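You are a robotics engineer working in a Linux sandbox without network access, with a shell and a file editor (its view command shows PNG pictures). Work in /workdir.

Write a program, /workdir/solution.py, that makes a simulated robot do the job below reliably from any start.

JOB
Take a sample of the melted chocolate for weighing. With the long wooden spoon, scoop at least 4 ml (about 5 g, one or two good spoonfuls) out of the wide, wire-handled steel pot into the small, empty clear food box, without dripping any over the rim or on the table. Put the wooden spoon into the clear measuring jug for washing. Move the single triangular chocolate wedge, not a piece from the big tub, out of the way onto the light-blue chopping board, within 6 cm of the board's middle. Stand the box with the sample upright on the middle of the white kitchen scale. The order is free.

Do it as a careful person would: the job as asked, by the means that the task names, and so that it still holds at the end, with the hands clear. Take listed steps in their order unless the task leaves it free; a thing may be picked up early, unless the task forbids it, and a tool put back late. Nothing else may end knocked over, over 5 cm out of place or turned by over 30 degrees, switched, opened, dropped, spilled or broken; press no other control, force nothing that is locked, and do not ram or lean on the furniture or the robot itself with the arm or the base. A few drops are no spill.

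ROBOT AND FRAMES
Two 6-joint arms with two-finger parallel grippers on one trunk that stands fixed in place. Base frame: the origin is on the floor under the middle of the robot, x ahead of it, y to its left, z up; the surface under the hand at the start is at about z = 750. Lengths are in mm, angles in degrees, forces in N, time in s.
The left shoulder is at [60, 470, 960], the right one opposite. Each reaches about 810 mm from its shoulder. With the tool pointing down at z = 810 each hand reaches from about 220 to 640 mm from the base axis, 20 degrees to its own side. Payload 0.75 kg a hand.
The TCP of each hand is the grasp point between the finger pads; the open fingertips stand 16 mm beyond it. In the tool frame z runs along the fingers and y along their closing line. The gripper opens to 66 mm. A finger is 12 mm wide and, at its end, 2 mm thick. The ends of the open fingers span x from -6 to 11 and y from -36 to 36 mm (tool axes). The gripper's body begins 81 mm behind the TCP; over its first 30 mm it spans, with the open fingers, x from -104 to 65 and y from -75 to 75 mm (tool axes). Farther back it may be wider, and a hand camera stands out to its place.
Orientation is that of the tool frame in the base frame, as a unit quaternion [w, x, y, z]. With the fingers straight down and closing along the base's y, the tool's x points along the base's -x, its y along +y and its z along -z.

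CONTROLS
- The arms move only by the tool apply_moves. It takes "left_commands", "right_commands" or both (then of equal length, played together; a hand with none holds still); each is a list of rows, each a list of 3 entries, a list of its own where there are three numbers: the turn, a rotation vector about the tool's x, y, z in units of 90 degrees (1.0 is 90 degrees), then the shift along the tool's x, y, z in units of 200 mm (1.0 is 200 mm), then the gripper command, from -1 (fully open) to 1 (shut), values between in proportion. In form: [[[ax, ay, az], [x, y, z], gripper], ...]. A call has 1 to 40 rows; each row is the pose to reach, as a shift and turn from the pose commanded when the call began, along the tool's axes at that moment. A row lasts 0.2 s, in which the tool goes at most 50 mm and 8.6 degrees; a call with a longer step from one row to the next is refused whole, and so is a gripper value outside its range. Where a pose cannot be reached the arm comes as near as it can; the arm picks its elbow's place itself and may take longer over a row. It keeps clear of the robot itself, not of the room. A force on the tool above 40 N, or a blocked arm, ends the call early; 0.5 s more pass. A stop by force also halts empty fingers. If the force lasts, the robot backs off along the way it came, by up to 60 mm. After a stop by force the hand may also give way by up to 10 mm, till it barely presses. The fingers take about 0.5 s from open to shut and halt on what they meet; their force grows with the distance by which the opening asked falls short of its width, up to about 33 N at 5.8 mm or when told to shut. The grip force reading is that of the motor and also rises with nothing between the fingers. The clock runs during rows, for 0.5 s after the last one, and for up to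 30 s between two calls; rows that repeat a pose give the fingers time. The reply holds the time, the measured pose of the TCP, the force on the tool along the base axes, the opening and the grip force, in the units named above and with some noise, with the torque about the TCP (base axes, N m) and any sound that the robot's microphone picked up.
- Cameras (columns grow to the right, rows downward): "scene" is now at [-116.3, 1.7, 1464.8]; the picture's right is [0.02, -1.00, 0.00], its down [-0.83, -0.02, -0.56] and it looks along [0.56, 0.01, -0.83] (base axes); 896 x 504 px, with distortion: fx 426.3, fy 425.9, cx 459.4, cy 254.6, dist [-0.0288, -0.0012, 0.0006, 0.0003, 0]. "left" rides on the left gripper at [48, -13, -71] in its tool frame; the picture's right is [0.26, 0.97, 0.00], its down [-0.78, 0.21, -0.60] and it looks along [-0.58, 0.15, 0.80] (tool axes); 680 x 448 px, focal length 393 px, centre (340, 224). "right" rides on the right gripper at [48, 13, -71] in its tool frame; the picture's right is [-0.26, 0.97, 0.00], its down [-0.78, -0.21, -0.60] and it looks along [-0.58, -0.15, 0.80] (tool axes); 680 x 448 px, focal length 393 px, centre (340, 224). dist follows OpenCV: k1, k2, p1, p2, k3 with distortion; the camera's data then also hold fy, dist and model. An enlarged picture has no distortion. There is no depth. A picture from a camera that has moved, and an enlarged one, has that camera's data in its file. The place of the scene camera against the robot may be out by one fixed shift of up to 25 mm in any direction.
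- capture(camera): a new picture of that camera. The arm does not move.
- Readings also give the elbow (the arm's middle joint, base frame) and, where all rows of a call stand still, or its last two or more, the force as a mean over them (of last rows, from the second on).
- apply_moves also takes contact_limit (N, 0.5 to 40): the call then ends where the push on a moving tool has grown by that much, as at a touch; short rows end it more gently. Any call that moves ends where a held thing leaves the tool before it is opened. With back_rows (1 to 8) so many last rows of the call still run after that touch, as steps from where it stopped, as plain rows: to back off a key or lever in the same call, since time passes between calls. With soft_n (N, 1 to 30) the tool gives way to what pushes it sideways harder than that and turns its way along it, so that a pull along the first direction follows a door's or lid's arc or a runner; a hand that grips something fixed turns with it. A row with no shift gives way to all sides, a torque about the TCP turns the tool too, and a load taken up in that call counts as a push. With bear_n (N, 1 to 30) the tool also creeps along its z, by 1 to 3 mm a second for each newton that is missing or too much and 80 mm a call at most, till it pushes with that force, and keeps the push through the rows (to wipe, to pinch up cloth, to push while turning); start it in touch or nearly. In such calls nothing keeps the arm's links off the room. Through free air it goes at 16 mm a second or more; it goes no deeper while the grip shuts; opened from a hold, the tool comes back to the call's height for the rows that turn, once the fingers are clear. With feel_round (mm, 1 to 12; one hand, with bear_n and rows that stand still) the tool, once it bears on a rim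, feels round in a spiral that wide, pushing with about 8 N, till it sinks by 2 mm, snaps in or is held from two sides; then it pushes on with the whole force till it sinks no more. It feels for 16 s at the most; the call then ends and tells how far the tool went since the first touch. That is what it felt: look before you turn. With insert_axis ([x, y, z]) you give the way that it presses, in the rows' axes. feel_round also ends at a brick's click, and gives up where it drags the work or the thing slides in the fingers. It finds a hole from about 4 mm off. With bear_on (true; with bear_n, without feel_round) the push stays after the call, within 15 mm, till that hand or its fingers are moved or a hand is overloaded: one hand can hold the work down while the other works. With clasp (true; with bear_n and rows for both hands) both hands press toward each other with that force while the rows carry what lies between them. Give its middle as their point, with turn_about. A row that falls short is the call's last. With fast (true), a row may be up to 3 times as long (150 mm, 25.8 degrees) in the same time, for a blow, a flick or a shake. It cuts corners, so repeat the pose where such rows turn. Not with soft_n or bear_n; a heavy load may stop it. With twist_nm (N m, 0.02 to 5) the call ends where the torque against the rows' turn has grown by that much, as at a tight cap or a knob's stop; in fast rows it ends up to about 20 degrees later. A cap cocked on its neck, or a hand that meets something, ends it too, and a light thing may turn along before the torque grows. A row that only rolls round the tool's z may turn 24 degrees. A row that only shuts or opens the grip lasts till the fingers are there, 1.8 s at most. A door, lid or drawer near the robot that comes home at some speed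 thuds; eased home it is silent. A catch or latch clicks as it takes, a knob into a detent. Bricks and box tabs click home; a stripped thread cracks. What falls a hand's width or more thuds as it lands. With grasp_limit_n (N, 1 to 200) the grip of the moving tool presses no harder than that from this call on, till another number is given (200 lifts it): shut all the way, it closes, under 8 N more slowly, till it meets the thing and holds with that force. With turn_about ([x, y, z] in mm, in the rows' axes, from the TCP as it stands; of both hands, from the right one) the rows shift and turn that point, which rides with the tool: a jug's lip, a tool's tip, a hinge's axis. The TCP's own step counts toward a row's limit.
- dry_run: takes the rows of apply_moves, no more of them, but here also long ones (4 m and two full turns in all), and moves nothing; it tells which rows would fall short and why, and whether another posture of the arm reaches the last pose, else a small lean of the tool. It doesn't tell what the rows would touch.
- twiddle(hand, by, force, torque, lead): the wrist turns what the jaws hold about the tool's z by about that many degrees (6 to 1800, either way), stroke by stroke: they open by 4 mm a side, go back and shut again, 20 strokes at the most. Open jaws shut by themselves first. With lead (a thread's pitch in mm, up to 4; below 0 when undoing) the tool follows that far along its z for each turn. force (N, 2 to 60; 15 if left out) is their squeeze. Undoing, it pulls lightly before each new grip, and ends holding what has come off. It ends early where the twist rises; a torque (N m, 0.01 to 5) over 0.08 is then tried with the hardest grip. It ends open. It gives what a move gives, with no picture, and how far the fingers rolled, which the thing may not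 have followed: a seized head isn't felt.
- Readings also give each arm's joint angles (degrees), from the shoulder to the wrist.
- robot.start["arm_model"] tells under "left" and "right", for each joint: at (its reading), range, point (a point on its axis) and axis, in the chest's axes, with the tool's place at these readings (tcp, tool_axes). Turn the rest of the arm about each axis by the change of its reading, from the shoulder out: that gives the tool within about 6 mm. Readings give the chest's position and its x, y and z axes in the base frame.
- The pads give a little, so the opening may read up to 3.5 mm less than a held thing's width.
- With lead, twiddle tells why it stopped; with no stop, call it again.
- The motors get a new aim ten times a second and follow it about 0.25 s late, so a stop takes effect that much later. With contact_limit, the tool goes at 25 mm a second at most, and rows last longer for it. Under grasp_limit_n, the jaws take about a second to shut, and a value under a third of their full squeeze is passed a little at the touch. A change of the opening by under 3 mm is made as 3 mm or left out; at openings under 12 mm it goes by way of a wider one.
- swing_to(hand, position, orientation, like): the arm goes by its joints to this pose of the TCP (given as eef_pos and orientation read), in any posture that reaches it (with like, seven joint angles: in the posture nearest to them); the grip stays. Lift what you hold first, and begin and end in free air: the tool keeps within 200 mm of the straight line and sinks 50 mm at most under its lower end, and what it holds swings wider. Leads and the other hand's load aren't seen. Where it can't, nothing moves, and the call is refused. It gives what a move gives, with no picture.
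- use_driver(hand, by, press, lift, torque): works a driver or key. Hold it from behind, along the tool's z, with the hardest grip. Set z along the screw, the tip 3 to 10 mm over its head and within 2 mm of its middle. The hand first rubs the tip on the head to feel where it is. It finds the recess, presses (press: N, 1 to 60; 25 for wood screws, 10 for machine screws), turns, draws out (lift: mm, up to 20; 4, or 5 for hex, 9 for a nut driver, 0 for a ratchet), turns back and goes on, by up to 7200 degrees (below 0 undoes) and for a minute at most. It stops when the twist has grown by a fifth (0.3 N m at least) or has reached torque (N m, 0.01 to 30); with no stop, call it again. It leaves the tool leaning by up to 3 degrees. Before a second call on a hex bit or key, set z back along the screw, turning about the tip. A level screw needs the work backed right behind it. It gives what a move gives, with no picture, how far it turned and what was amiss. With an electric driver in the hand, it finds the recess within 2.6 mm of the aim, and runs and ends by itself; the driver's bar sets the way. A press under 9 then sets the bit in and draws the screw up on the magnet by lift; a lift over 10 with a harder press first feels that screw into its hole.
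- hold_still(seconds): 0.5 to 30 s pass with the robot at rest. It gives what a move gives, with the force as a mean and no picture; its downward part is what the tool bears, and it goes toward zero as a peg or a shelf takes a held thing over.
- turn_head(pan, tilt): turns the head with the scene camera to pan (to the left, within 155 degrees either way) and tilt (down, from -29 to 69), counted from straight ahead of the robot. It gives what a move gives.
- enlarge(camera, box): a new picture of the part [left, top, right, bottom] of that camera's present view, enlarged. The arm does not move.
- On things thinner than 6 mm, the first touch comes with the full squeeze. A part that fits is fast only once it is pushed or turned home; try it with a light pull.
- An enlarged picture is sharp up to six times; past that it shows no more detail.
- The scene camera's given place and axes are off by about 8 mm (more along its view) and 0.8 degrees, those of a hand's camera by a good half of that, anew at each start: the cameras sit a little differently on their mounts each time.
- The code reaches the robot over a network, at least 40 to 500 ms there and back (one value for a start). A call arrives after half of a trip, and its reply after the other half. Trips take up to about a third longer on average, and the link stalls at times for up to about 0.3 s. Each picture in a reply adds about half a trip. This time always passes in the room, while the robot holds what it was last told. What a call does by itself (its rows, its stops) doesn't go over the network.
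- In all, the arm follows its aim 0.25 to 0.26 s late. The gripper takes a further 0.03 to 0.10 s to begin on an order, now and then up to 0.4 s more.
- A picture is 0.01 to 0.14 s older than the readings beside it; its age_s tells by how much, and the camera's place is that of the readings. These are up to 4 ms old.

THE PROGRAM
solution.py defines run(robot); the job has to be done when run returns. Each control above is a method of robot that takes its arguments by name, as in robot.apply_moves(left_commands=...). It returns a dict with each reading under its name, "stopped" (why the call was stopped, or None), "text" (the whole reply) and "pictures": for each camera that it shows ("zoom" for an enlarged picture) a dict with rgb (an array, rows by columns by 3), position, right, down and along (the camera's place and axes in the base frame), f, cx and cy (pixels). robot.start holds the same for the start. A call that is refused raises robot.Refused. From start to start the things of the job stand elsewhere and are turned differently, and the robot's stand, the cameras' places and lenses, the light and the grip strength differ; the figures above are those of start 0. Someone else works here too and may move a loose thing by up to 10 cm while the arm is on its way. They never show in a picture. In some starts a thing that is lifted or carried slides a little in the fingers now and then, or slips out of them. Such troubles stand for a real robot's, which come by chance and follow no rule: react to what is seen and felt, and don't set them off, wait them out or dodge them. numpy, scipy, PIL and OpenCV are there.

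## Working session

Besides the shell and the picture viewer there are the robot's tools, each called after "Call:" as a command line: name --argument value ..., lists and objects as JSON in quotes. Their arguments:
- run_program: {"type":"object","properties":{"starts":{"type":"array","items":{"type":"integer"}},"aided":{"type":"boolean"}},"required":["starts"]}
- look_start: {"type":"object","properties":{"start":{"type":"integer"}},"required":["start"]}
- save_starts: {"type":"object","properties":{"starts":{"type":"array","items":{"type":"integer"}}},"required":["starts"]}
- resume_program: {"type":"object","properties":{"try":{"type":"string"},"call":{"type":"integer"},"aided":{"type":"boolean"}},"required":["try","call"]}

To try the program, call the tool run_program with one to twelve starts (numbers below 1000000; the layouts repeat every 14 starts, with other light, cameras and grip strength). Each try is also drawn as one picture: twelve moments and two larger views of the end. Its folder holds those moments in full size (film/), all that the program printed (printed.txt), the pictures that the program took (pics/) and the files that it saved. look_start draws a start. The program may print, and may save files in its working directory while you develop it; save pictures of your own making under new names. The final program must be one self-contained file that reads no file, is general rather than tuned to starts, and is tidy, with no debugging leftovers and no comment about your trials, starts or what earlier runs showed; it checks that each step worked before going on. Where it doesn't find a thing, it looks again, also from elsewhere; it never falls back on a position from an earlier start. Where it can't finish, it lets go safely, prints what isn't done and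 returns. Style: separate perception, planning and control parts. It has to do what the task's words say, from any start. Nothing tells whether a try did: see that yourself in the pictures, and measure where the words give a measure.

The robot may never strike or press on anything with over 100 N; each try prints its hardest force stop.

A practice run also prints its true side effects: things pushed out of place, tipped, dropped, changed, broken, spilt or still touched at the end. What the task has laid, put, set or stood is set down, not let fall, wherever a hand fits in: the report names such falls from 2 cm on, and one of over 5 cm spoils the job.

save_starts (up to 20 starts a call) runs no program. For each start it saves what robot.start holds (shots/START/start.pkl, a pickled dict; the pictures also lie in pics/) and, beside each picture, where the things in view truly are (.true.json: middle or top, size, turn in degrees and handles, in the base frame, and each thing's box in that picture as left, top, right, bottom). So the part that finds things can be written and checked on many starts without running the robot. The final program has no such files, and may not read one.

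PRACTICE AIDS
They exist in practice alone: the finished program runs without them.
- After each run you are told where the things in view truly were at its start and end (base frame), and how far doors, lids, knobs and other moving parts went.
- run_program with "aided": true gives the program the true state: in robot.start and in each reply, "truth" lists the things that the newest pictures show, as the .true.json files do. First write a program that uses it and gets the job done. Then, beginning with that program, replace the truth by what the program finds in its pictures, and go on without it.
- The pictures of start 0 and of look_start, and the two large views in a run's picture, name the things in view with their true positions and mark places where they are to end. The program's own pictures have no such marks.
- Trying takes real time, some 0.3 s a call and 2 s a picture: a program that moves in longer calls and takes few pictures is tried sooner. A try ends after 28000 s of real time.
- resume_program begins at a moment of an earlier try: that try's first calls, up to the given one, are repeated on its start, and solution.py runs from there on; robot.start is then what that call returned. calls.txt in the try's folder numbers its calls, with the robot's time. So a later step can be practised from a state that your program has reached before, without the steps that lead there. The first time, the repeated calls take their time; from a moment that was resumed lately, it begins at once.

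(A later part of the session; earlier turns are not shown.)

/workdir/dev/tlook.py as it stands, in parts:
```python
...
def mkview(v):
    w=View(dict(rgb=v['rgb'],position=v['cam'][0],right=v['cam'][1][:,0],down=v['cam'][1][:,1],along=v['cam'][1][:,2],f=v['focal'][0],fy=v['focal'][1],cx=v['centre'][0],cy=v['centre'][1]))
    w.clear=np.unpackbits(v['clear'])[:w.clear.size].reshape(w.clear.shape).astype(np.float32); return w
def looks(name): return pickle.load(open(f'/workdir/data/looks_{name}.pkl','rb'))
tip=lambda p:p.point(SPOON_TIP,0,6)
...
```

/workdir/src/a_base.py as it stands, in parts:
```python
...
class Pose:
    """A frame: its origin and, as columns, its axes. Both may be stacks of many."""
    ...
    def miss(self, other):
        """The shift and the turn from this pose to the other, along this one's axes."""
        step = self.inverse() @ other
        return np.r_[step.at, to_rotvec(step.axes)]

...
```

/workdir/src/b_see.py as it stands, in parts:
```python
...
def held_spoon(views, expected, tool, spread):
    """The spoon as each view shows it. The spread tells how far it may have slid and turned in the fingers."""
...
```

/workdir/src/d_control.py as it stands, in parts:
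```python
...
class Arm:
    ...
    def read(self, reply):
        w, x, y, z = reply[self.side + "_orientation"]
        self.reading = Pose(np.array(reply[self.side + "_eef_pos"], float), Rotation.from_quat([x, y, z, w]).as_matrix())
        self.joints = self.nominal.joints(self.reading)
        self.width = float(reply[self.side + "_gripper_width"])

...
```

```bash
cd /workdir && cat src/d_control.py
```

```text
# ----------------------------------------------------------------------------------------------
# Control: the arms and the cameras
# ----------------------------------------------------------------------------------------------

# How far the soft joints rest from their aim after turning up and after turning down.
JOINT_LAG = np.array([[-0.25, -0.05, -0.28, -0.37, -0.35, -0.22], [0.25, 1.75, 0.85, 0.28, 0.28, 0.27]])


class Belief:
    """Where a hand and what it holds truly are in the scene camera's frame.

    A Kalman filter over the joints' offsets, the shift of the arm, and the shift and turn of the held thing in the hand.
    """

    UNKNOWN = np.array([1.2, 0.8, 0.8, 2.5, 2.5, 3.0, 12, 12, 3, 0, 0, 0, 0, 0, 0])
    DRIFT = np.array([0.1, 0.1, 0.15, 0.5, 0.5, 0.5, 1, 1, 0.7, 0.5, 0.1, 0.3, 0.5, 0.6, 0.2])
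    NEW_HOLD = np.array([0, 0, 0, 0.5, 0.5, 0.5, 4, 4, 2, 6, 1, 3, 3, 5, 1.5])
    SLIP = np.array([0, 0, 0, 0, 0, 0, 0, 0, 0, 10, 0.5, 4, 6, 12, 1.5])

    def __init__(self, side):
        self.side = side
        self.state = np.zeros(15)
        self.cover = np.diag(self.UNKNOWN ** 2)
        self.first_hold = LEVEL

    def linkage(self, state=None):
        state = self.state if state is None else state
        return Linkage(self.side, state[:6], state[6:9])

    def in_hand(self, state=None):
        state = self.state if state is None else state
        return swivel(10.0 * UP, state[9:]) @ self.first_hold

    def loosen(self, spread):
        self.cover = self.cover + np.diag(spread ** 2)

    def take_hold(self, in_hand):
        self.first_hold = in_hand
        self.state[9:] = self.cover[9:] = self.cover[:, 9:] = 0
        self.loosen(self.NEW_HOLD)

    def observe(self, joints, miss, noise):
        """Takes in an observation; miss(tool, in_hand) tells by how much a belief misses it."""
        def missed(state):
            return np.atleast_1d(miss(self.linkage(state).tool(joints), self.in_hand(state)))

        self.loosen(self.DRIFT)
        state = self.state
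        for k in range(4):
            base = missed(state)
            slope = np.stack([missed(state + step) - base for step in 0.01 * np.eye(15)], 1) / 0.01
            doubt = np.linalg.inv(slope @ self.cover @ slope.T + np.diag(np.square(noise)))
            if k == 0 and base @ doubt @ base > 14 + 1.5 * len(base):
                self.loosen(self.SLIP)
                continue
            gain = self.cover @ slope.T @ doubt
            state = self.state - gain @ (base - slope @ (state - self.state))
        self.state, self.cover = state, self.cover - gain @ slope @ self.cover


class Arm:
    """Moves one hand to poses in the scene camera's frame, making up for the joints' lag."""

    def __init__(self, robot, side):
        self.robot, self.side = robot, side
        self.nominal, self.belief = Linkage(side), Belief(side)
        self.read(robot.start)
        self.aim = self.reading
        self.aim_known = True
        self.lag = JOINT_LAG.copy()
        self.opening = FULLY_OPEN
        self.held = None
        self.grasp = None

    def read(self, reply):
        w, x, y, z = reply[self.side + "_orientation"]
        self.reading = Pose(np.array(reply[self.side + "_eef_pos"], float), Rotation.from_quat([x, y, z, w]).as_matrix())
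        self.joints = self.nominal.joints(self.reading)
        self.width = float(reply[self.side + "_gripper_width"])

    @property
    def linkage(self):
        return self.belief.linkage()

    @property
    def tool(self):
        return self.linkage.tool(self.joints)

    @property
    def in_hand(self):
        return self.belief.in_hand()

    @property
    def load(self):
        """The balls of the held thing in the tool's frame."""
        return carried(LOAD_BALLS[self.held], self.in_hand) if self.held else None

    def observe(self, miss, noise):
        self.belief.observe(self.joints, miss, noise)

    def balls(self):
        """The balls of the arm and the hand where they are now."""
        return np.vstack([self.linkage.balls(self.joints), carried(finger_balls(self.width), self.tool)])

    def send(self, aims, **options):
        grip = 1 - 2 * self.opening / FULLY_OPEN
        steps = [self.aim.inverse() @ aim for aim in aims]
        rows = [[(to_rotvec(step.axes) / 90).tolist(), (step.at / 200).tolist(), float(grip)] for step in steps]
        reply = self.robot.apply_moves(**{self.side + "_commands": rows}, **options)
        self.read(reply)
        self.aim = aims[-1]
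        if reply["stopped"] or "out of reach" in reply["text"]:
            self.forget_aim()
            raise Trouble(f"the {self.side} arm was stopped: {reply['stopped'] or 'out of reach'}")
        return reply

    def forget_aim(self):
        self.aim = self.nominal.tool(self.joints - self.lag.mean(0))
        self.aim_known = False

    def follow(self, tools):
        """Goes through the tool poses, a row for each."""
        wanted = self.linkage.joints(stack(tools))
        for first in range(0, len(wanted), 30):
            self.follow_joints(wanted[first:first + 30])
        if self.tool.gap(tools[-1])[0] > 30:
            self.forget_aim()
            raise Trouble(f"the {self.side} arm did not get to its place")

    def follow_joints(self, wanted):
        lag = self.joints - self.nominal.joints(self.aim)
        before, way, aims = self.joints, np.zeros(6), [self.aim]
        for joints in wanted:
            step = joints - before
            lag = lag + np.clip(np.abs(step) / 0.15, 0, 1) * (np.where(step > 0, *self.lag) - lag)
            way = np.where(np.abs(step) > 0.15, np.sign(step), way)
            before = joints
            aims += through([aims[-1], self.nominal.tool(joints - lag)], 48.0, 8.3)
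        for first in range(1, len(aims), 40):
            self.send(aims[first:first + 40])
        missed = np.clip(self.joints - before, -1.5, 1.5)
        self.lag += missed * (0.3 * (way != 0) + 0.3 * np.array([way > 0, way < 0]))

    def reach(self, tool, step=20.0, within=2.5):
        """Goes straight to the pose and corrects what is left."""
        for _ in range(3):
            self.follow(through([self.tool, tool], step))
            if self.tool.gap(tool)[0] < within:
                break

    def renew_aim(self):
        """Gives the arm a known aim again; only in free air."""
        if not self.aim_known:
            x, y, z, w = Rotation.from_matrix(self.aim.axes).as_quat()
            self.read(self.robot.swing_to(hand=self.side, position=self.aim.at.tolist(), orientation=[w, x, y, z],
                                          like=np.insert(self.joints, 2, 0.0).tolist()))
            self.aim_known = True

    def travel(self, tool, things):
        self.follow(free_way(self.linkage, self.tool, tool, things, self.width, self.load))
        self.renew_aim()

    def wait(self, seconds):
        self.send([self.aim] * min(40, max(1, int(seconds / 0.2))))

    def set_opening(self, opening):
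        if abs(opening - self.opening) > 1 or opening == 0:
            self.opening = opening
            self.wait(0.8)

    def touch_down(self, farthest):
        """Creeps along the fingers until they, or what they hold, bear lightly on something."""
        start = self.reading
        for _ in range(2 + int(farthest / 5)):
            before = self.reading
            self.send([self.aim] * 6, bear_n=3)
            self.forget_aim()
            if (self.reading.at - before.at) @ before.axes[:, 2] < 1.5:
                return
            if start.gap(self.reading)[0] > farthest:
                break
        raise Trouble(f"the {self.side} hand found nothing to bear on")

    def ease_off(self):
        """Takes the weight off the fingertips without lifting them."""
        self.send([self.aim.moved(UP * 6.0)])
        self.forget_aim()

    def holds(self):
        return self.held is not None and self.grasp.widths[0] <= self.width <= self.grasp.widths[1]

    def check_hold(self):
        if not self.holds():
            raise Trouble(f"the {self.held.name} is not in the {self.side} hand")


def corners(centre, reach, height):
    """The corners of a block that stands on the table."""
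    return np.array([(centre[0] + x * reach[0], centre[1] + y * reach[1], TABLE + z)
                     for x in (-1, 1) for y in (-1, 1) for z in (0, height)])


class Eyes:
    """Takes the pictures, and puts their cameras into the scene camera's frame."""

    def __init__(self, robot, arms):
        self.robot, self.arms = robot, arms
        self.fix = self.side_fix = LEVEL
        self.whole = self.side = None

    def face_table(self):
        self.robot.turn_head(pan=0.0, tilt=55.0)
        self.whole = View(self.robot.capture(camera="scene")["pictures"]["scene"], self.fix)

    def level_camera(self, parts):
        """Takes the error out of the scene camera's height, by how large the scale looks."""
        for centre, reach in parts:
            sighting = search(self.area(centre, np.add(reach, 30)), SCALE, centre, reach, {}, slack=12.0)
            if sighting.score >= SCALE.least_score:
                lift = UP * (TABLE - sighting.pose.at[2])
                self.fix = self.fix.moved(lift)
                self.whole.camera = self.whole.camera.moved(lift)
                return

    def enlarged(self, camera, whole, points):
        """An enlarged picture that shows all the points, given a whole view of that camera."""
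        pixels = whole.project(np.asarray(points, float))
        limit = np.array(whole.rgb.shape[1::-1]) - 1
        low = np.clip(pixels.min(0), 0, limit - 60)
        high = np.clip(pixels.max(0), low + 60, limit)
        return self.robot.enlarge(camera=camera, box=[int(value) for value in (*low, *high)])["pictures"]["zoom"]

    def close_up(self, points):
        view = View(self.enlarged("scene", self.whole, points), self.fix)
        for arm in self.arms:
            view.hide(arm.balls(), 4.0)
        return view

    def area(self, centre, reach, height=90.0):
        return self.close_up(corners(centre, reach, height))

    def from_hand(self, arm):
        view = View(self.robot.capture(camera=arm.side)["pictures"][arm.side], arm.tool @ arm.reading.inverse())
        view.hide(carried(finger_balls(arm.width), arm.tool), 1.0)
        return view

    def from_hand_among(self, arm, things, spread=(14, 14, 6), blur=14.0):
        """A picture of a hand's camera, whose place is corrected by the things in it, and that correction."""
        view = self.from_hand(arm)
        error = camera_error(view, arm.tool.at, all_edges(things), (*spread, 3, 3, 3), blur)[0] if things else LEVEL
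        view.camera = error @ view.camera
        return view, error

    def set_up_side(self, things, nearest):
        """Finds out where the left hand's camera looks from, by the things and most exactly by one of them."""
        arm = self.arms[0]
        self.side, error = self.from_hand_among(arm, things)
        self.side_fix = error @ arm.tool @ arm.reading.inverse()
        pieces = placed(nearest.edges, things[nearest])
        view = self.from_side(pieces.reshape(-1, 3))
        error, score = camera_error(view, things[nearest].at, pieces, (2, 2, 2, 0.2, 0.2, 0.2), 14.0)
        self.side_fix = error @ self.side_fix
        if score < 0.7 * nearest.least_score:
            raise Trouble(f"the {nearest.name} is not to be seen from the side")

    def from_side(self, points):
        view = View(self.enlarged("left", self.side, points), self.side_fix)
        view.hide(carried(finger_balls(self.arms[0].width), self.side_fix @ self.arms[0].reading), 0.0)
        view.hide(self.arms[1].balls(), 0.0)
        return view
```

```bash
cd /workdir && cat src/e_job.py
```

```text
# ----------------------------------------------------------------------------------------------
# The job
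# ----------------------------------------------------------------------------------------------

TABLE_PARTS = (((450, 200), (260, 220)), ((430, -200), (260, 240)))
SIDE_POST = np.array([215.0, 275.0, 965.0])
VESSELS = (POT, BOX, JUG)
PAN_MIDDLE = 18.0
ENOUGH_PUDDLE = 1150.0  # square mm; melted chocolate lies about 4 mm deep


class Scene:
    """Keeps track of where the things stand."""

    def __init__(self, robot):
        self.left, self.right = self.arms = Arm(robot, "left"), Arm(robot, "right")
        self.eyes = Eyes(robot, self.arms)
        self.things = {}
        self.last_seen = {}
        self.side_post = None

    def note(self, thing, pose):
        self.things[thing] = pose
        self.last_seen[thing] = pose.at

    def park(self, arm):
        """Takes a hand out of the scene camera's sight."""
        place = Pose(arm.linkage.shoulder + [240, -10 * arm.linkage.sign, 120], FINGERS_DOWN)
        if arm.tool.gap(place)[0] > 40:
            arm.travel(place, self.things)

    def is_watching(self):
        return self.side_post is not None and max(self.left.reading.gap(self.side_post)) < 1.0

    def watch_from_side(self):
        """Posts the left hand where its camera sees the pot and the box from the side."""
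        if not self.is_watching():
            arm, target = self.left, (self.place(POT).at + self.place(BOX).at) / 2 + 105 * UP
            arm.set_opening(FULLY_OPEN)
            arm.travel(outlook(arm.linkage, arm.side, SIDE_POST, target, self.things), self.things)
            self.check_still([POT, BOX])
            self.eyes.set_up_side(without(self.things, WEDGE), POT)
            self.side_post = arm.reading

    def table_views(self):
        return [(self.eyes.area(centre, np.add(reach, 30)), centre, reach) for centre, reach in TABLE_PARTS]

    def spot(self, thing, views):
        """Notes the thing's place if one of the views (each with the middle and reach to search) shows it."""
        best = max((search(view, thing, centre, reach, self.things) for view, centre, reach in views),
                   key=lambda sighting: sighting.score)
        if best.score >= thing.least_score:
            self.note(thing, best.pose)
        return best.score >= thing.least_score

    def survey(self):
        """Looks over the whole table."""
        for arm in self.arms:
            if not arm.held and not (arm is self.left and self.is_watching()):
                self.park(arm)
        if not self.things:
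            self.eyes.face_table()
            self.eyes.level_camera(TABLE_PARTS)
        views = self.table_views()
        for thing in (SCALE, BOARD, BOX, POT, JUG, SPOON, WEDGE):
            if thing not in (self.left.held, self.right.held):
                self.spot(thing, views)

    def outlooks(self, thing):
        """Views in which to look for a thing: near its last place, over the table, and from above with each hand."""
        if thing in self.last_seen:
            centre = self.last_seen[thing]
            yield [(self.eyes.area(centre, [STRAY + 0.7 * thing.radius] * 2), centre, (STRAY, STRAY))]
        for arm in self.arms:
            if not arm.held:
                self.park(arm)
        yield self.table_views()
        for arm, (centre, reach) in zip(self.arms, TABLE_PARTS):
            if not arm.held:
                target = np.array([*centre, TABLE])
                place = target + [-60, -110 * arm.linkage.sign, 380]
                arm.set_opening(FULLY_OPEN)
                arm.travel(outlook(arm.linkage, arm.side, place, target, self.things), self.things)
                view, _ = self.eyes.from_hand_among(arm, without(self.things, thing))
                self.park(arm)
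                yield [(view, centre, reach)]

    def find(self, thing):
        if not any(self.spot(thing, views) for views in self.outlooks(thing)):
            raise Trouble(f"the {thing.name} is not to be seen")
        return self.things[thing]

    def place(self, thing):
        return self.things.get(thing) or self.find(thing)

    def check_still(self, things, view=None, within=5.0):
        """Makes sure that none of the things has been moved, as far as they show."""
        things = [thing for thing in things if thing in self.things]
        view = view or self.eyes.close_up(
            np.vstack([corners(self.things[thing].at, [90 + 0.6 * thing.radius] * 2, 80) for thing in things]))
        for arm in self.arms:
            if arm.held:
                view.hide(carried(arm.load, arm.tool), 8.0)
        for thing in things:
            old, new = self.things[thing], track(view, thing, self.things, within)
            if new is not old and (new is not None or within < 10):
                self.note(thing, new or old)
                raise Trouble(f"the {thing.name} has been moved")

    def align(self, arm, thing, grasp, spread, blur):
        """Finds the hand's true place against the thing, with the hand's camera, and returns its view."""
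        view, error = self.eyes.from_hand_among(arm, self.things, spread, blur)
        pose = self.things[thing]
        rest, score = camera_error(view, pose.at, placed(thing.edges, pose), (2, 2, 1, 0.2, 0.2, 1), 8.0)
        view.camera, error = rest @ view.camera, rest @ error
        if score < 0.55 * thing.least_score:
            raise Trouble(f"the {thing.name} is not under the hand")
        spot = Pose((pose @ grasp.tool).at, pose.axes)
        from_tool = (error @ arm.tool).inverse() @ spot
        arm.observe(lambda tool, _: spot.miss(tool @ from_tool), (1.2, 1.2, 6, 1.2, 1.2, 1.2))
        return view


class Handler:
    """Takes things up and sets them down with one arm."""

    def __init__(self, scene, arm):
        self.scene, self.arm, self.things = scene, arm, scene.things
        self.taken_from = None

    def approach(self, thing, grasp):
        """Brings the open hand just short of its grip, in stages, looking at each."""
        arm, scene, tool = self.arm, self.scene, self.things[thing] @ grasp.tool
        near = [other for other, pose in self.things.items()
                if other is thing or other in VESSELS and np.linalg.norm(pose.at - tool.at) < 280]
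        distances = (165, 85) if thing is SPOON else (95,)
        arm.set_opening(FULLY_OPEN)
        arm.travel(backed(tool, distances[0]).moved(20 * tool.axes[:, 0]), self.things)
        for distance in distances:
            first = distance == distances[0]
            if not first:
                arm.set_opening(grasp.opening)
                arm.reach(backed(tool, distance), 12.0, 8.0)
            scene.check_still(near)
            view = scene.align(arm, thing, grasp, (14, 14, 4) if first else (6, 6, 3), 14.0)
            if thing is SPOON:
                scene.check_still([JUG], view, 20.0)
        arm.reach(backed(tool, 48), 10.0, 5.0)
        scene.align(arm, thing, grasp, (5, 5, 3), 10.0)
        arm.set_opening(grasp.opening)

    def take(self, thing, grasp):
        self.approach(thing, grasp)
        arm, tool = self.arm, self.things[thing] @ grasp.tool
        arm.reach(backed(tool, 30), 8.0, 2.5)
        if grasp.grounded:
            arm.reach(backed(tool, 7 + abs(tool.axes[2, 1]) * grasp.opening / 2), 6.0, 5.0)
            for opening in (24, 16):
                arm.set_opening(opening)
                arm.touch_down(25)
                arm.ease_off()
            arm.observe(lambda hand, _: hand.at[2] - tool.at[2] - 1.0, [1.0])
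        else:
            arm.reach(tool, 6.0, 4.0)
        arm.set_opening(0)
        arm.held, arm.grasp = thing, grasp
        arm.belief.take_hold(grasp.tool.moved(UP * (arm.tool.at[2] - tool.at[2])).inverse())
        self.taken_from = self.things.pop(thing)
        arm.check_hold()

    def set_down(self, target):
        arm, tool = self.arm, target @ self.arm.in_hand.inverse()
        arm.reach(tool.moved(UP * 12), 8.0, 3.0)
        arm.check_hold()
        arm.reach(tool.moved(-UP), 4.0, 8.0)
        self.scene.note(arm.held, target)
        arm.held = None
        arm.set_opening(arm.grasp.opening)
        arm.reach(backed(arm.tool, 70), 12.0, 10.0)

    def put(self, target, support=None):
        """Carries the held thing, just high enough, to its place on the support."""
        arm, height = self.arm, max(self.taken_from.at[2], target.at[2]) + 22
        arm.reach(arm.tool.moved(UP * max(0.0, height - (arm.tool @ arm.in_hand).at[2])), 8.0, 8.0)
        arm.check_hold()
        over = target.moved(UP * (height - target.at[2]))
        arm.travel(over @ arm.in_hand.inverse(), without(self.things, support, SCALE))
        arm.check_hold()
        if support:
            self.scene.check_still([support])
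        self.set_down(target)

    def get_clear(self):
        """After a trouble: notes a lost thing, and draws the hand or the spoon back from what is near."""
        arm = self.arm
        if arm.held:
            arm.wait(0.6)
        if arm.held and not arm.holds():
            self.scene.last_seen[arm.held] = (arm.tool @ arm.in_hand).at
            arm.held = None
        if arm.held is SPOON:
            tip = (arm.tool @ arm.in_hand).point(SPOON_TIP, 0, 0)
            in_jug = JUG in self.things and np.linalg.norm((tip - self.things[JUG].at)[:2]) < 90
            rise = TABLE + (JUG_RIM if in_jug else BOX_RIM) + 40 - tip[2]
            if rise > 0:
                arm.reach(arm.tool.moved(UP * rise), 10.0, 15.0)
        elif not arm.held and arm.tool.at[2] < 880:
            arm.set_opening(max(arm.opening, arm.grasp.opening if arm.grasp else 0))
            arm.reach(backed(arm.tool, 70), 10.0, 15.0)

    def put_back(self):
        if self.arm.held:
            self.put(self.taken_from)

    def let_go(self):
        """Sets the held thing down where it is."""
        if self.arm.held:
            pose = self.arm.tool @ self.arm.in_hand
            self.set_down(standing(*pose.at[:2], pose.yaw, floor_under(pose.at, self.things)))


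class Porter(Handler):
    """The left arm's work: the wedge and the box."""

    def wedge_is_placed(self):
        if self.arm.held:
            return False
        self.scene.park(self.arm)
        board, wedge = self.scene.find(BOARD), self.scene.find(WEDGE)
        return wedge.at[2] == TABLE + BOARD_TOP and np.linalg.norm((wedge.at - board.at)[:2]) < 42

    def move_wedge(self):
        arm, board = self.arm, self.scene.place(BOARD).at
        start = self.taken_from if arm.held else self.things[WEDGE]
        others = without(self.things, WEDGE, SCALE, BOARD)
        spot = board + 12 * unit((arm.linkage.shoulder - board) * [1, 1, 0])
        places = [standing(*spot[:2], yaw, TABLE + BOARD_TOP) for yaw in range(0, 360, 15)]

        def place_cost(place, tool):
            return (strain(arm.linkage, [place @ tool, backed(place @ tool, 70)], others, FULLY_OPEN)
                    + abs(wrap(place.yaw - start.yaw)) / 45)

        if not arm.held:
            self.take(WEDGE, easiest(wedge_grasps(), lambda grasp: grasp_strain(arm.linkage, grasp, start, others)
                                     + min(place_cost(place, grasp.tool) for place in places), "take the wedge"))
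        self.put(easiest(places, lambda place: place_cost(place, arm.in_hand.inverse()), "the board"), BOARD)

    def box_is_placed(self):
        if self.arm.held:
            return False
        self.scene.park(self.arm)
        scale, box = self.scene.find(SCALE), self.scene.find(BOX)
        return np.linalg.norm(box.at - scale.point(PAN_MIDDLE, 0, SCALE_TOP)) < 16

    def weigh_box(self):
        arm, scale = self.arm, self.things[SCALE]
        start = self.taken_from if arm.held else self.things[BOX]
        place = scale @ standing(PAN_MIDDLE, 0, 180 * round(wrap(start.yaw - scale.yaw) / 180), SCALE_TOP)
        others = without(self.things, BOX, SCALE)
        if not arm.held:
            self.take(BOX, easiest(box_grasps(), lambda grasp: sum(
                grasp_strain(arm.linkage, grasp, pose, others) for pose in (start, place)), "take the box"))
        self.put(place, SCALE)


class Sampler(Handler):
    """The right arm's work: the spoon."""

    def __init__(self, scene, arm):
        super().__init__(scene, arm)
        self.loaded = False
        self.puddle = 0.0
        self.lean_bearing = None

    def spoon(self):
        return self.arm.tool @ self.arm.in_hand

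    def guide(self, poses, step):
        """Leads the held spoon through the poses."""
        way = sum((level_way(first, last, step) for first, last in zip([self.spoon()] + poses, poses)), [])
        self.arm.follow([pose @ self.arm.in_hand.inverse() for pose in way])
        self.arm.check_hold()

    def transit(self, last):
        return level_transit(self.arm.linkage, self.arm.in_hand, self.spoon(), last, self.things)

    def look_at_spoon(self, *vessels):
        """Finds the held spoon from above and from the side, and makes sure that the vessels are in place."""
        arm, eyes, spoon = self.arm, self.scene.eyes, self.spoon()
        ends = spoon.place([[SPOON_TIP, 0, 0], [-SPOON_TIP, 0, 0]])
        around = [corners(self.things[vessel].at, [vessel.solids[0][1] / 2 + 25] * 2, 60) for vessel in vessels]
        for margin, spread in ((45, (12, 6, 6, 10, 16, 3)), (130, (25, 12, 12, 25, 35, 5))):
            points = np.vstack([ends + side * margin for side in np.vstack([np.eye(3), -np.eye(3)])])
            above = eyes.close_up(np.vstack([points, *around]))
            views = [view for view in (above, eyes.from_side(points)) if view.shows(placed(SPOON.edges, spoon)).mean() > 0.35]
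            sightings = held_spoon(views, spoon, arm.tool, spread) if views else []
            scores = [sighting.score for sighting in sightings]
            if scores and min(scores) > 0.8 and max(scores) > 0.95:
                break
        else:
            raise Trouble("the spoon is not to be seen in the hand")
        gauges = sum((spoon_gauges(view, sighting.pose) for view, sighting in zip(views, sightings)), [])
        arm.observe(lambda tool, in_hand: [gauge(tool @ in_hand) for gauge, _ in gauges], [noise for _, noise in gauges])
        self.scene.check_still(vessels, above)

    def take_spoon(self):
        arm = self.arm
        self.loaded, self.lean_bearing = False, None
        for _ in range(3):
            self.scene.park(arm)
            spoon, others = self.scene.find(SPOON), without(self.things, SPOON)
            grasp = best_scooping_grasp(arm.linkage, spoon, others)
            if grasp:
                break
            grasp, place = spoon_shift(arm.linkage, spoon, others)
            self.take(SPOON, grasp)
            arm.reach(arm.tool.moved(UP * 10), 4.0, 8.0)
            self.set_down(place)
        else:
            raise Trouble("no free way to take the spoon")
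        self.take(SPOON, grasp)
        arm.reach(arm.tool.moved(UP * 165), 12.0, 8.0)
        arm.renew_aim()
        arm.check_hold()

    def go_over_pot(self):
        """Brings the spoon level over the pot and returns the yaw for scooping."""
        costs = scoop_options(self.arm.linkage, self.arm.in_hand, self.things)
        yaw = easiest(costs, costs.get, "the pot")
        self.guide(self.transit(tip_way(self.things[POT], yaw, [ABOVE_POT])[0])[:-1], 18.0)
        return yaw

    def scoop(self):
        pot, yaw = self.things[POT], self.go_over_pot()
        self.look_at_spoon(POT, JUG)
        self.guide(tip_way(pot, yaw, DIP[:2]), 12.0)
        self.look_at_spoon(POT)
        self.guide(tip_way(pot, yaw, DIP[1:]), 7.0)
        if self.spoon().point(SPOON_TIP, 0, SPOON_AXIS)[2] > TABLE + DIP[-1][1] + 2.5:
            self.guide(tip_way(pot, yaw, DIP[-1:]), 7.0)
        self.guide(tip_way(pot, yaw, SCOOP), 5.0)
        self.look_at_spoon(POT)
        self.guide(tip_way(pot, yaw, SCOOP[-1:]), 5.0)
        self.arm.wait(4.0)
        self.guide(tip_way(pot, yaw, [OVER_POT]), 6.0)
        self.loaded = True

    def pour(self):
        self.look_at_spoon(POT, BOX)
        arm, box = self.arm, self.things[BOX]
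        bearing = arm.linkage.bearing(box.at)
        yaw, side = easiest([(bearing + turned, side) for turned in range(-40, 41, 10) for side in (-1, 1)],
                            lambda way: spoon_strain(arm.linkage, arm.in_hand, pour_way(box, *way), self.things, BOX)
                            + abs(way[0] - bearing) / 10, "the box")
        way = pour_way(box, yaw, side)
        self.guide(self.transit(way[0]), 12.0)
        self.look_at_spoon(BOX)
        self.loaded = False
        self.guide(way, 8.0)
        arm.wait(5.0)
        self.guide(way[-2::-1], 8.0)
        self.look_at_spoon(BOX, POT)

    def has_sample(self):
        return self.puddle >= ENOUGH_PUDDLE

    def add_spoonful(self):
        for vessel in VESSELS:
            self.scene.place(vessel)
        self.scene.watch_from_side()
        if not self.arm.held:
            self.take_spoon()
            self.scene.watch_from_side()
        if not self.loaded:
            self.scoop()
        self.pour()
        self.go_over_pot()
        box = self.things[BOX]
        self.puddle = puddle_area(self.scene.eyes.area(box.at, (100, 100), BOX_RIM), box)

    def spoon_is_in_jug(self):
        if self.arm.held or self.lean_bearing is None:
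            return False
        self.scene.park(self.arm)
        jug = self.things[JUG]
        view = self.scene.eyes.close_up(np.vstack([corners(jug.at, (70, 70), 0), corners(jug.at, (140, 140), 270)[1::2]]))
        return leaning_spoon_score(view, jug, self.lean_bearing) > 0.75

    def spoon_to_jug(self):
        arm = self.arm
        if not arm.held:
            self.take_spoon()
        self.scene.place(JUG)
        self.scene.watch_from_side()
        self.scene.check_still([JUG])
        jug, start = self.things[JUG], self.spoon()

        def way(yaw):
            into = tip_way(jug, yaw, INTO_JUG)
            high = start.moved(UP * (into[0].at[2] - start.at[2]))
            return [high] + level_way(high, into[0], 40.0) + into

        yaw = easiest(np.arange(-180, 180, 10.0), lambda yaw: abs(wrap(yaw - start.yaw)) / 100
                      + spoon_strain(arm.linkage, arm.in_hand, way(yaw), self.things, JUG), "the jug")
        poses = way(yaw)
        self.guide(poses[:-4], 18.0)
        self.look_at_spoon(JUG)
        self.guide(poses[-4:-2], 12.0)
        self.look_at_spoon(JUG)
        self.lean_bearing = yaw + 180
        self.guide(poses[-3:], 9.0)
        arm.held = None
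        arm.set_opening(36)
        arm.reach(backed(arm.tool, 60), 10.0, 10.0)
        arm.reach(arm.tool.moved(UP * 60), 15.0, 10.0)


class Job:
    """Runs the steps, each until it is seen to be done."""

    def __init__(self, robot):
        self.troubles = (Trouble, robot.Refused)
        self.scene = Scene(robot)
        self.porter, self.sampler = Porter(self.scene, self.scene.left), Sampler(self.scene, self.scene.right)

    def attempt(self, action):
        """The action's result, or False after a trouble, from which it recovers."""
        try:
            return action()
        except self.troubles as trouble:
            print(f"Trouble: {trouble}")
            self.recover()
            return False

    def recover(self):
        for action in (self.porter.get_clear, self.sampler.get_clear, self.scene.survey):
            try:
                action()
            except self.troubles as trouble:
                print(f"Trouble: {trouble}")

    def achieve(self, is_done, act, tries):
        def step(last):
            if is_done():
                return True
            if not last:
                act()
            return False

        return any(self.attempt(lambda: step(count == tries)) for count in range(tries + 1))

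    def free_hand(self, handler):
        for action in (handler.put_back, handler.let_go, lambda: self.scene.park(handler.arm)):
            self.attempt(action)

    def run(self):
        """Returns what is not done."""
        porter, sampler = self.porter, self.sampler
        self.attempt(self.scene.survey)
        for thing in (SCALE, BOARD, *VESSELS):
            self.attempt(lambda: self.scene.place(thing))
        self.achieve(porter.wedge_is_placed, porter.move_wedge, 5)
        self.free_hand(porter)
        done = {"4 ml of chocolate in the box": self.achieve(sampler.has_sample, sampler.add_spoonful, 8),
                "the spoon in the jug": self.achieve(sampler.spoon_is_in_jug, sampler.spoon_to_jug, 5)}
        self.free_hand(sampler)
        for goal, is_done, act in (("the wedge on the board", porter.wedge_is_placed, porter.move_wedge),
                                   ("the box on the scale", porter.box_is_placed, porter.weigh_box)):
            done[goal] = self.achieve(is_done, act, 5)
            self.free_hand(porter)
        return [goal for goal in done if not done[goal]]


def run(robot):
    undone = Job(robot).run()
    print("Not done: " + ", ".join(undone) if undone else "The job is done.")
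```

```bash
cd /workdir && cat dev/tlook.py dev/hook.py dev/mklooks.py dev/exp3.py build.sh; ls runs; nproc
```

```text
exec(open('/workdir/dev/lib2.py').read()); import time
def mkview(v):
    w=View(dict(rgb=v['rgb'],position=v['cam'][0],right=v['cam'][1][:,0],down=v['cam'][1][:,1],along=v['cam'][1][:,2],f=v['focal'][0],fy=v['focal'][1],cx=v['centre'][0],cy=v['centre'][1]))
    w.clear=np.unpackbits(v['clear'])[:w.clear.size].reshape(w.clear.shape).astype(np.float32); return w
def looks(name): return pickle.load(open(f'/workdir/data/looks_{name}.pkl','rb'))
tip=lambda p:p.point(SPOON_TIP,0,6)
tilt=lambda p:np.degrees(np.arccos(p.axes[2,2]))
def slipped(sp,tool,slide,roll,pitch):
    along=sp.axes[:,0]; n=unit(np.cross(along,tool.axes[:,1])); g=sp.point((tool.point(0,0,12)-sp.at)@along,0,6); pv=Pose(g,np.stack([along,np.cross(n,along),n],1))
    sg=np.sign(n@sp.axes[:,2])
    return pv@Pose(np.array([slide,0,0.]),attitude(0,sg*pitch,roll))@pv.inverse()@sp
if __name__=='__main__':
  for name in sys.argv[1:]:
    for k,r in enumerate(looks(name)):
        if len(r['views'])<2: continue
        vs=[mkview(v) for v in r['views']]; tool=Pose(*r['tool']); b=Pose(*r['before']); a=Pose(*r['after']); out=f"{name[-7:]} {k} true tilt {r['truth']['tilt']}"
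        for sp in ((6,5,5,5,4,2),(12,6,6,12,20,3)):
            t0=time.time(); ss=held_spoon(vs,b,tool,sp)
            out+=f" | {time.time()-t0:.1f}s "+' '.join(f"{s.score:.2f}/{s.seen:.2f} t{tilt(s.pose):.0f} d{np.linalg.norm(tip(s.pose)-tip(a)):.0f}" for s in ss)
        print(out,flush=True)

# ==== development hook ====
import sys, pickle as _pk, time as _tm, traceback as _tb
np.set_printoptions(precision=1, suppress=True, linewidth=220)
class _Log:
    def __init__(s, robot): s._r = robot; s.start = robot.start; s.Refused = robot.Refused; s.truth = {}; s.t = 0; s.n = 0; s.pics = []; s._note(robot.start)
    def _note(s, r):
        for t in r.get('truth', []) or []: s.truth[t['name'] + ('' if 'centre' in t else '_top')] = t
        if 'time_s' in r: s.t = r['time_s']
        s.pics = (s.pics + list((r.get('pictures') or {}).values()))[-2:]
        for l in r.get('text', '').split('\n'):
            if 'sound' in l or 'heard' in l or 'short' in l: _say('   >>', l[:200], log=s)
    def __getattr__(s, k):
        f = getattr(s._r, k)
        def g(**kw):
            r = f(**kw); s.n += 1; s._note(r); _REC.append((k, kw, _slim(r)))
            sd = 'left' if 'left_commands' in kw or kw.get('hand') == 'left' else 'right'
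            if 'time_s' in r: open('log.txt', 'a').write(f"{s.n} {s.t} {k} {sd} rows {len(kw.get(sd + '_commands', []))} {({a: b for a, b in kw.items() if 'commands' not in a and a not in ('position', 'orientation', 'like', 'hand')})} p {r[sd + '_eef_pos']} F {r[sd + '_force']} w {r[sd + '_gripper_width']} {r[sd + '_finger_force']} {r['stopped'] or ''} | {' '.join(l for l in r['text'].splitlines() if not l.startswith(('left', 'right', 'chest', 'head', 'time', 'truth')))[:260]}\n")
            return r
        return g
_L = None; _REC = []; _J = []; _S = []
def _slim(r): return dict(r, pictures={c: {a: b for a, b in p.items() if a != 'rgb'} for c, p in (r.get('pictures') or {}).items()})
def _wrap(cls, name, after, before=None):
    f = getattr(cls, name)
    def g(s, *a, **k):
        b = before(s, *a, **k) if before else None
        r = f(s, *a, **k); after(s, b if before else r, *a, **k); return r
    setattr(cls, name, g)
def _wrapf(name, after):
    f = globals()[name]
    def g(*a, **k):
        r = f(*a, **k); after(r, *a, **k); return r
    globals()[name] = g
def _say(*a, log=None): l = log or _L; print(f'[{l.n} {l.t:.0f}s]', *a, file=open('say.txt', 'a'))
def _tr(name): t = _L.truth.get(name, {}); return (t.get('centre'), t.get('yaw'), t.get('tilt')) if t else ''
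_wrap(Job, '__init__', lambda s, r, *a: _J.append(s))
_wrapf('camera_error', lambda r, *a, **k: _S.append(round(r[1], 2)))
_wrapf('held_spoon', lambda r, *a, **k: _S.extend(f'{x.score:.2f}/{x.seen:.1f}' for x in r))
_wrapf('puddle_area', lambda r, *a: _say('PUDDLE', r))
_wrapf('leaning_spoon_score', lambda r, *a: _say('LEANING', round(r, 2)))
_wrap(Scene, 'align', lambda s, r, arm, thing, *a: _say('align', arm.side, thing.name, _S[-2:], 'tool-read', arm.tool.at - arm.reading.at, to_rotvec(arm.tool.axes @ arm.reading.axes.T)))
_wrap(Scene, 'find', lambda s, r, th, *a, **k: _say('find', th.name, r.at, round(r.yaw), _tr(th.name)))
_wrap(Eyes, 'set_up_side', lambda s, r, *a, **k: _say('side', _S[-2:]))
_wrap(Arm, 'touch_down', lambda s, r, *a: _say('touch', s.side, s.reading.at, 'tool', s.tool.at))
_wrap(Handler, 'take', lambda s, r, th, *a, **k: _say('took', th.name, 'w', s.arm.width, 'q', s.arm.joints.round(), 'tool in thing', s.arm.in_hand.inverse().at, 'z', s.arm.in_hand.inverse().axes[:, 2].round(2).tolist(), _tr(th.name)))
def _true_pot():
    t = _L.truth['melting pot']; return t['centre'] + turn(2, t['yaw']) @ [0, 37, 0]
def _look(s, b, vessel, *a, **k):
    exp, n = b; now = s.spoon(); tip = lambda p: p.point(SPOON_TIP, 0, 6); rel = attitude(now.yaw).T @ (tip(now) - s.things[vessel].at)
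    extra = ''
    if 'wooden spoon' in _L.truth:
        t = _L.truth['wooden spoon']; off = (s.things[POT].at - _true_pot()) * [1, 1, 0]
        extra = f"err {now.point(0, 0, 8) - off - t['centre']} true tilt {t['tilt']}"
    _say('look', vessel.name[-3:], *_S[n:], 'surprise', tip(now) - tip(exp), 'tip', rel, f'pitch {now.pitch:.1f} tilt {np.degrees(np.arccos(now.axes[2, 2])):.0f}', extra, 'hold', s.arm.belief.state[9:].round())
_wrap(Sampler, 'look_at_spoon', _look, lambda s, *a: (s.spoon(), len(_S)))
_wrap(Handler, 'set_down', lambda s, b, t: _say('set down', t.at, 'was', b), lambda s, t: _tr(s.arm.held.name))
_rec = Job.recover
def _recover(s): _say('TROUBLE', repr(sys.exc_info()[1]), [f.name for f in _tb.extract_tb(sys.exc_info()[2]) if f.name not in ('g', '<lambda>', 'attempt', 'step')], {k[-5:]: _tr(k) for k in ('wooden spoon', 'chocolate wedge', 'food box', 'measuring jug', 'melting pot')}); _rec(s)
Job.recover = _recover
_run = run
def run(robot):
    global _L
    _L = _Log(robot); t0 = _tm.time()
    try: _run(_L)
    except Exception: _tb.print_exc()
    try:
        sc = _J[0].scene; sc.table_views(); sc.eyes.area(sc.things[SCALE].at, (125, 100), 60)
    finally:
        _pk.dump((_slim(robot.start), _REC), open('calls.pkl', 'wb'))
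        _say('end', f'{_tm.time() - t0:.0f}s real')
"""usage: mklooks.py rundir ; replays the run's own program and saves every look at the held spoon"""
import sys,os,types,pickle,numpy as np
sys.path.insert(0,'/workdir/dev'); from replay import Replay,Diverged
d=os.path.abspath(sys.argv[1]); src=open(d+'/solution.py').read()
w='/tmp/rp_'+os.path.basename(d); os.makedirs(w,exist_ok=True); os.chdir(w); os.system('rm -f *')
m=types.ModuleType('x'); sys.modules['x']=m; exec(compile(src,'solution.py','exec'),m.__dict__)
out=[]; cur=[]
hs=m.held_spoon
def held(view,*a,**k):
    for v in (view if isinstance(view,list) else [view]):
        if not any(v is w for w in cur): cur.append(v); v.clear0=v.clear.copy()
    return hs(view,*a,**k)
m.held_spoon=held
cls=m.Sampler if hasattr(m,'Sampler') else m.Job; la=cls.look_at_spoon
P=lambda p:(p.at,p.axes)
def look(s,*a,**k):
    arm=s.arm if hasattr(s,'arm') else s.right; cur.clear(); rec=dict(tool=P(arm.tool),before=P(arm.tool@arm.in_hand))
    try: return la(s,*a,**k)
    finally:
        rec.update(after=P(arm.tool@arm.in_hand),tool_after=P(arm.tool),truth=m._L.truth.get('wooden spoon'),n=m._L.n,
          views=[dict(rgb=v.rgb.astype(np.uint8),cam=P(v.camera),focal=v.focal,centre=v.centre,clear=np.packbits(v.clear0>0.5)) for v in cur[-2:]])
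        out.append(rec)
        if len(sys.argv)>2 and len(out)>=int(sys.argv[2]): raise Diverged('enough')
cls.look_at_spoon=look
try: m.run(Replay(d))
except Diverged as e: print('diverged',e)
except Exception as e: print('err',repr(e))
pickle.dump(out,open('/workdir/data/looks_'+os.path.basename(d)+'.pkl','wb')); print(d,len(out))
def _run(robot):
    job = Job(robot); sc = job.scene; s = job.sampler; sc.survey(); sc.watch_from_side(); s.take_spoon(); g = s.guide
    for k, kind in enumerate(('plain', 'plain', 'dwell', 'stir', 'fast')):
        def guide(poses, step):
            deep = abs(poses[-1].point(SPOON_TIP, 0, 6)[2] - TABLE - DIP[-1][1]) < 0.5 and len(poses) > 1
            g(poses, 30.0 if deep and kind == 'fast' else step)
            if deep:
                now = s.spoon(); _say('DEEP', kind, now.point(SPOON_TIP, 0, 6)[2] - TABLE)
                if kind == 'dwell': s.arm.wait(4)
                if kind == 'stir':
                    d = now.axes[:, 1]; g([poses[-1].moved(d * a + UP * 3) for a in (12, -12, 12, -12)] + [poses[-1]], 12.0)
                if k: cv2.imwrite(f't{k}a.png', sc.eyes.area(sc.things[POT].at, (75, 75), 60).rgb.astype(np.uint8)[..., ::-1])
            if len(poses) == len(SCOOP):
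                cv2.imwrite(f't{k}b.png', sc.eyes.area(sc.things[POT].at + [20, 0, 0], (75, 75), 80).rgb.astype(np.uint8)[..., ::-1])
        s.guide = guide
        s.add_spoonful()
    s.guide = g; s.spoon_to_jug(); s.spoon_is_in_jug()
#!/bin/bash
cd /workdir; cat src/a_base.py src/b_see.py src/c_plan.py src/d_control.py src/e_job.py > solution.py
for h in "$@"; do cat dev/$h.py >> solution.py; done
python3 -m py_compile solution.py
002_start0
003_start0
004_start0
005_start0
006_start0
007_start0
007_start1
008_start0
009_start0
010_start0
011_start0
011_start2
011_start3
011_start9
012_start14
012_start15
012_start16
012_start17
012_start18
012_start19
012_start20
012_start21
012_start22
012_start23
012_start24
012_start25
013_start14
014_start14
014_start16
015_start16
016_start16
017_start16
018_start15
018_start16
019_start15
020_start15
020_start26
021_start14
021_start20
021_start25
022_start15
023_start15
024_start25
2
```

```bash
cd /workdir && ./build.sh hook && cat dev/lib2.py | head -30 && cat > dev/tlook2.py <<'EOF'
exec(open('/workdir/dev/tlook.py').read().split("if __name__")[0])
for name in sys.argv[1:]:
    for k,r in enumerate(looks(name)):
        if len(r['views'])<2: continue
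        vs=[mkview(v) for v in r['views']]; tool=Pose(*r['tool']); b=Pose(*r['before']); a=Pose(*r['after']); out=f"{name[-7:]} {k} tt {r['truth']['tilt']}"
        for sp in ((6,5,5,5,4,2),(12,6,6,6,16,3),(12,6,6,12,16,3)):
            t0=time.time(); ss=held_spoon(vs,b,tool,sp)
            out+=f" | {time.time()-t0:.1f}s "+' '.join(f"{s.score:.2f}/{s.seen:.1f} r{b.miss(s.pose)[3]:.0f} p{b.miss(s.pose)[4]:.0f} d{np.linalg.norm(tip(s.pose)-tip(a)):.0f}" for s in ss)
        print(out,flush=True)
EOF
(python3 dev/tlook2.py 021_start14 023_start15 > /tmp/o1.txt &) ; python3 dev/tlook2.py 024_start25 > /tmp/o2.txt; sleep 20; cat /tmp/o1.txt /tmp/o2.txt
```

```text
import sys, json, glob, os, pickle, numpy as np, cv2
from PIL import Image
import types
m=types.ModuleType('sol'); sys.modules['sol']=m
exec(compile(''.join(open(f'/workdir/src/{n}.py').read() for n in ('a_base','b_see','c_plan','d_control')),'sol','exec'),m.__dict__)
globals().update({k:v for k,v in m.__dict__.items() if not k.startswith('__')})
np.set_printoptions(precision=2, suppress=True, linewidth=200)
def load(f):
    d=json.load(open(f.replace('.png','.json'))); d['rgb']=np.array(Image.open(f).convert('RGB')); return d
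start14 0 tt 25 | 1.8s 0.25/0.8 r11 p-3 d39 0.87/0.8 r10 p-4 d40 | 1.3s 1.24/0.7 r-9 p20 d91 1.14/0.7 r-9 p20 d94 | 1.5s 1.24/0.7 r-9 p20 d92 1.14/0.7 r-9 p20 d94
start14 1 tt 59 | 1.9s 0.66/0.9 r-16 p14 d44 0.91/1.0 r-12 p14 d44 | 1.6s 0.90/0.9 r-14 p17 d51 0.92/1.0 r-15 p17 d50 | 1.7s 0.90/0.9 r-14 p17 d51 0.92/1.0 r-15 p17 d50
start14 2 tt 22 | 0.9s 0.57/0.5 r-4 p-5 d32 0.57/0.8 r4 p-5 d32 | 1.1s 0.93/0.5 r-14 p4 d59 1.06/0.7 r-13 p4 d60 | 1.3s 0.38/0.6 r18 p-4 d39 0.79/0.7 r18 p-3 d39
start14 3 tt 29 | 1.0s 0.51/0.7 r13 p7 d33 0.71/0.8 r16 p7 d35 | 2.5s 0.52/0.7 r13 p8 d35 0.71/0.8 r16 p8 d37 | 2.5s 0.41/0.7 r18 p9 d12 0.87/0.7 r19 p9 d15
start14 4 tt 32 | 1.4s 0.59/0.6 r-14 p4 d23 0.51/0.9 r-4 p5 d20 | 1.4s 0.70/0.5 r-10 p3 d26 0.54/1.0 r-2 p2 d24 | 1.3s 0.57/0.7 r-16 p6 d23 0.47/0.9 r-9 p5 d21
start14 5 tt 30 | 1.2s 0.73/0.5 r-11 p1 d27 0.67/0.7 r-7 p1 d26 | 2.0s 0.73/0.5 r-12 p1 d27 0.67/0.7 r-7 p1 d26 | 1.5s 0.50/0.5 r15 p11 d26 0.79/0.9 r15 p10 d28
start14 6 tt 29 | 1.0s 0.35/0.3 r6 p8 d8 0.85/0.6 r8 p8 d5 | 1.6s 0.00/0.0 r12 p12 d49 0.91/0.7 r12 p12 d50 | 1.7s 0.00/0.0 r12 p12 d49 0.90/0.7 r12 p12 d49
start14 7 tt 35 | 1.0s 0.47/0.4 r6 p0 d18 0.77/0.5 r5 p0 d18 | 1.4s 0.62/0.3 r9 p1 d36 0.89/0.5 r12 p2 d41 | 1.7s 0.57/0.4 r21 p1 d14 0.78/0.5 r21 p-0 d20
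start14 8 tt 36 | 1.7s 0.63/0.4 r6 p7 d27 0.99/0.3 r9 p5 d29 | 1.8s 0.66/0.4 r7 p7 d30 1.00/0.3 r10 p6 d33 | 1.7s 0.65/0.4 r7 p7 d29 0.94/0.4 r13 p5 d31
start14 9 tt 52 | 1.2s 0.82/0.3 r12 p-2 d25 0.56/0.5 r5 p-4 d29 | 1.5s 0.73/0.2 r8 p-2 d43 0.56/0.6 r2 p-3 d42 | 1.4s 0.87/0.2 r16 p-3 d29 0.53/0.5 r11 p-3 d29
start14 10 tt 36 | 1.4s 0.36/0.4 r12 p2 d48 0.72/0.7 r8 p2 d45 | 1.4s 0.39/0.3 r-1 p-1 d36 0.69/0.8 r3 p-0 d39 | 2.2s 0.38/0.3 r-1 p-0 d36 0.69/0.8 r3 p-0 d39
start14 11 tt 63 | 1.8s 0.40/0.5 r8 p3 d25 0.08/0.2 r7 p3 d22 | 2.1s 0.02/0.2 r-4 p-22 d111 0.72/0.4 r-4 p-22 d112 | 2.6s 0.01/0.2 r-5 p-22 d110 0.72/0.4 r-4 p-22 d111
start14 12 tt 48 | 1.0s 0.05/0.6 r1 p-5 d121 0.73/0.3 r0 p-4 d120 | 0.9s 0.10/0.6 r2 p-4 d141 0.74/0.3 r0 p-4 d141 | 0.7s 0.17/0.6 r-3 p-7 d155 0.63/0.3 r1 p-8 d156
start14 13 tt 57 | 0.9s 0.70/0.7 r2 p-15 d4 0.95/0.7 r1 p-16 d6 | 1.0s 0.84/0.6 r-8 p-15 d30 1.03/0.7 r-5 p-16 d31 | 0.8s 0.85/0.6 r-8 p-15 d30 1.03/0.7 r-4 p-16 d34
start15 0 tt 2 | 0.7s 1.14/0.8 r7 p1 d8 1.04/0.7 r7 p-0 d1 | 0.8s 1.14/0.8 r7 p1 d8 1.04/0.7 r7 p-0 d0 | 1.2s 1.14/0.8 r7 p0 d8 1.05/0.7 r7 p-1 d4
start15 1 tt 37 | 1.1s 1.12/0.9 r3 p-0 d3 1.02/1.0 r3 p-0 d5 | 1.4s 1.12/0.9 r3 p-1 d5 1.02/1.0 r3 p-0 d6 | 1.3s 0.89/0.9 r28 p1 d32 1.04/0.9 r41 p-0 d23
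start15 2 tt 34 | 0.6s 1.07/0.9 r1 p-3 d2 1.05/0.9 r1 p-3 d2 | 1.0s 1.08/0.9 r1 p-3 d3 0.97/1.0 r1 p-3 d4 | 1.2s 0.76/0.9 r27 p2 d31 0.80/0.9 r20 p-0 d37
start25 0 tt 20 | 1.8s 1.18/0.7 r-11 p1 d2 1.15/0.9 r-12 p1 d2 | 1.4s 1.18/0.7 r-11 p1 d1 1.16/0.9 r-12 p1 d2 | 1.5s 1.18/0.7 r-11 p1 d1 1.15/0.9 r-12 p1 d2
start25 1 tt 38 | 1.8s 1.12/0.8 r-5 p-0 d2 1.12/0.9 r-6 p-0 d3 | 1.6s 1.12/0.8 r-5 p-0 d2 1.12/0.9 r-6 p-0 d3 | 1.5s 1.12/0.8 r-5 p-1 d4 1.09/0.9 r-6 p-1 d3
start25 2 tt 14 | 1.0s 1.11/0.8 r-8 p-6 d5 1.02/0.7 r-9 p-5 d3 | 1.3s 1.11/0.8 r-7 p-5 d6 1.02/0.7 r-8 p-5 d4 | 1.4s 1.11/0.8 r-8 p-6 d5 1.02/0.7 r-9 p-5 d4
start25 3 tt 12 | 1.1s 1.09/0.8 r-8 p-1 d1 1.04/0.7 r-7 p-1 d1 | 2.7s 1.09/0.8 r-8 p-1 d1 1.05/0.7 r-7 p-1 d1 | 2.5s 1.09/0.8 r-8 p-1 d1 1.04/0.7 r-7 p-1 d1
start25 4 tt 10 | 1.5s 1.18/0.8 r-7 p-1 d2 1.05/0.7 r-6 p-1 d1 | 1.7s 1.18/0.8 r-7 p-1 d2 1.05/0.7 r-6 p-1 d1 | 1.7s 1.18/0.8 r-7 p-1 d2 1.05/0.7 r-6 p-1 d1
start25 5 tt 9 | 1.4s 1.23/0.8 r-5 p-1 d2 1.16/0.6 r-4 p-1 d4 | 1.3s 1.23/0.8 r-5 p-1 d3 1.17/0.6 r-3 p-1 d4 | 1.6s 1.23/0.8 r-5 p-1 d2 1.17/0.6 r-3 p-1 d4
start25 6 tt 12 | 0.9s 1.18/0.8 r-4 p-0 d1 1.02/1.0 r-4 p-0 d2 | 1.8s 1.18/0.8 r-4 p-0 d1 1.02/1.0 r-3 p-0 d1 | 1.5s 1.18/0.8 r-4 p-0 d1 1.02/1.0 r-4 p-0 d2
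start25 7 tt 37 | 1.1s 1.17/0.9 r-2 p-0 d3 1.11/0.8 r-3 p-1 d1 | 1.5s 1.17/0.9 r-2 p-0 d2 1.11/0.8 r-3 p-1 d1 | 2.6s 1.17/0.9 r-2 p-0 d3 1.11/0.8 r-3 p-1 d1
start25 8 tt 8 | 1.2s 1.24/0.8 r-2 p-1 d1 1.09/0.7 r-3 p-1 d1 | 1.2s 1.24/0.8 r-2 p-1 d2 1.07/0.7 r-3 p-1 d1 | 2.0s 1.24/0.8 r-2 p-1 d2 1.07/0.7 r-3 p-1 d1
start25 9 tt 8 | 1.1s 1.15/0.8 r-2 p-0 d1 1.19/0.7 r-2 p-0 d0 | 1.5s 1.15/0.8 r-2 p-0 d1 1.18/0.7 r-2 p-0 d1 | 2.7s 1.15/0.8 r-2 p-0 d1 1.19/0.7 r-2 p-0 d1
start25 10 tt 7 | 1.3s 1.20/0.8 r-3 p-0 d2 1.14/0.6 r-1 p-1 d4 | 1.6s 1.20/0.8 r-3 p-0 d2 1.14/0.6 r-1 p-1 d4 | 2.6s 1.20/0.8 r-3 p-0 d2 1.13/0.6 r-1 p-1 d4
start25 11 tt 7 | 1.8s 1.21/0.8 r-2 p-0 d2 1.16/0.6 r-2 p-0 d3 | 1.6s 1.21/0.8 r-2 p-1 d2 1.16/0.6 r-2 p-0 d2 | 1.4s 1.21/0.8 r-2 p-0 d2 1.16/0.6 r-2 p-0 d2
```

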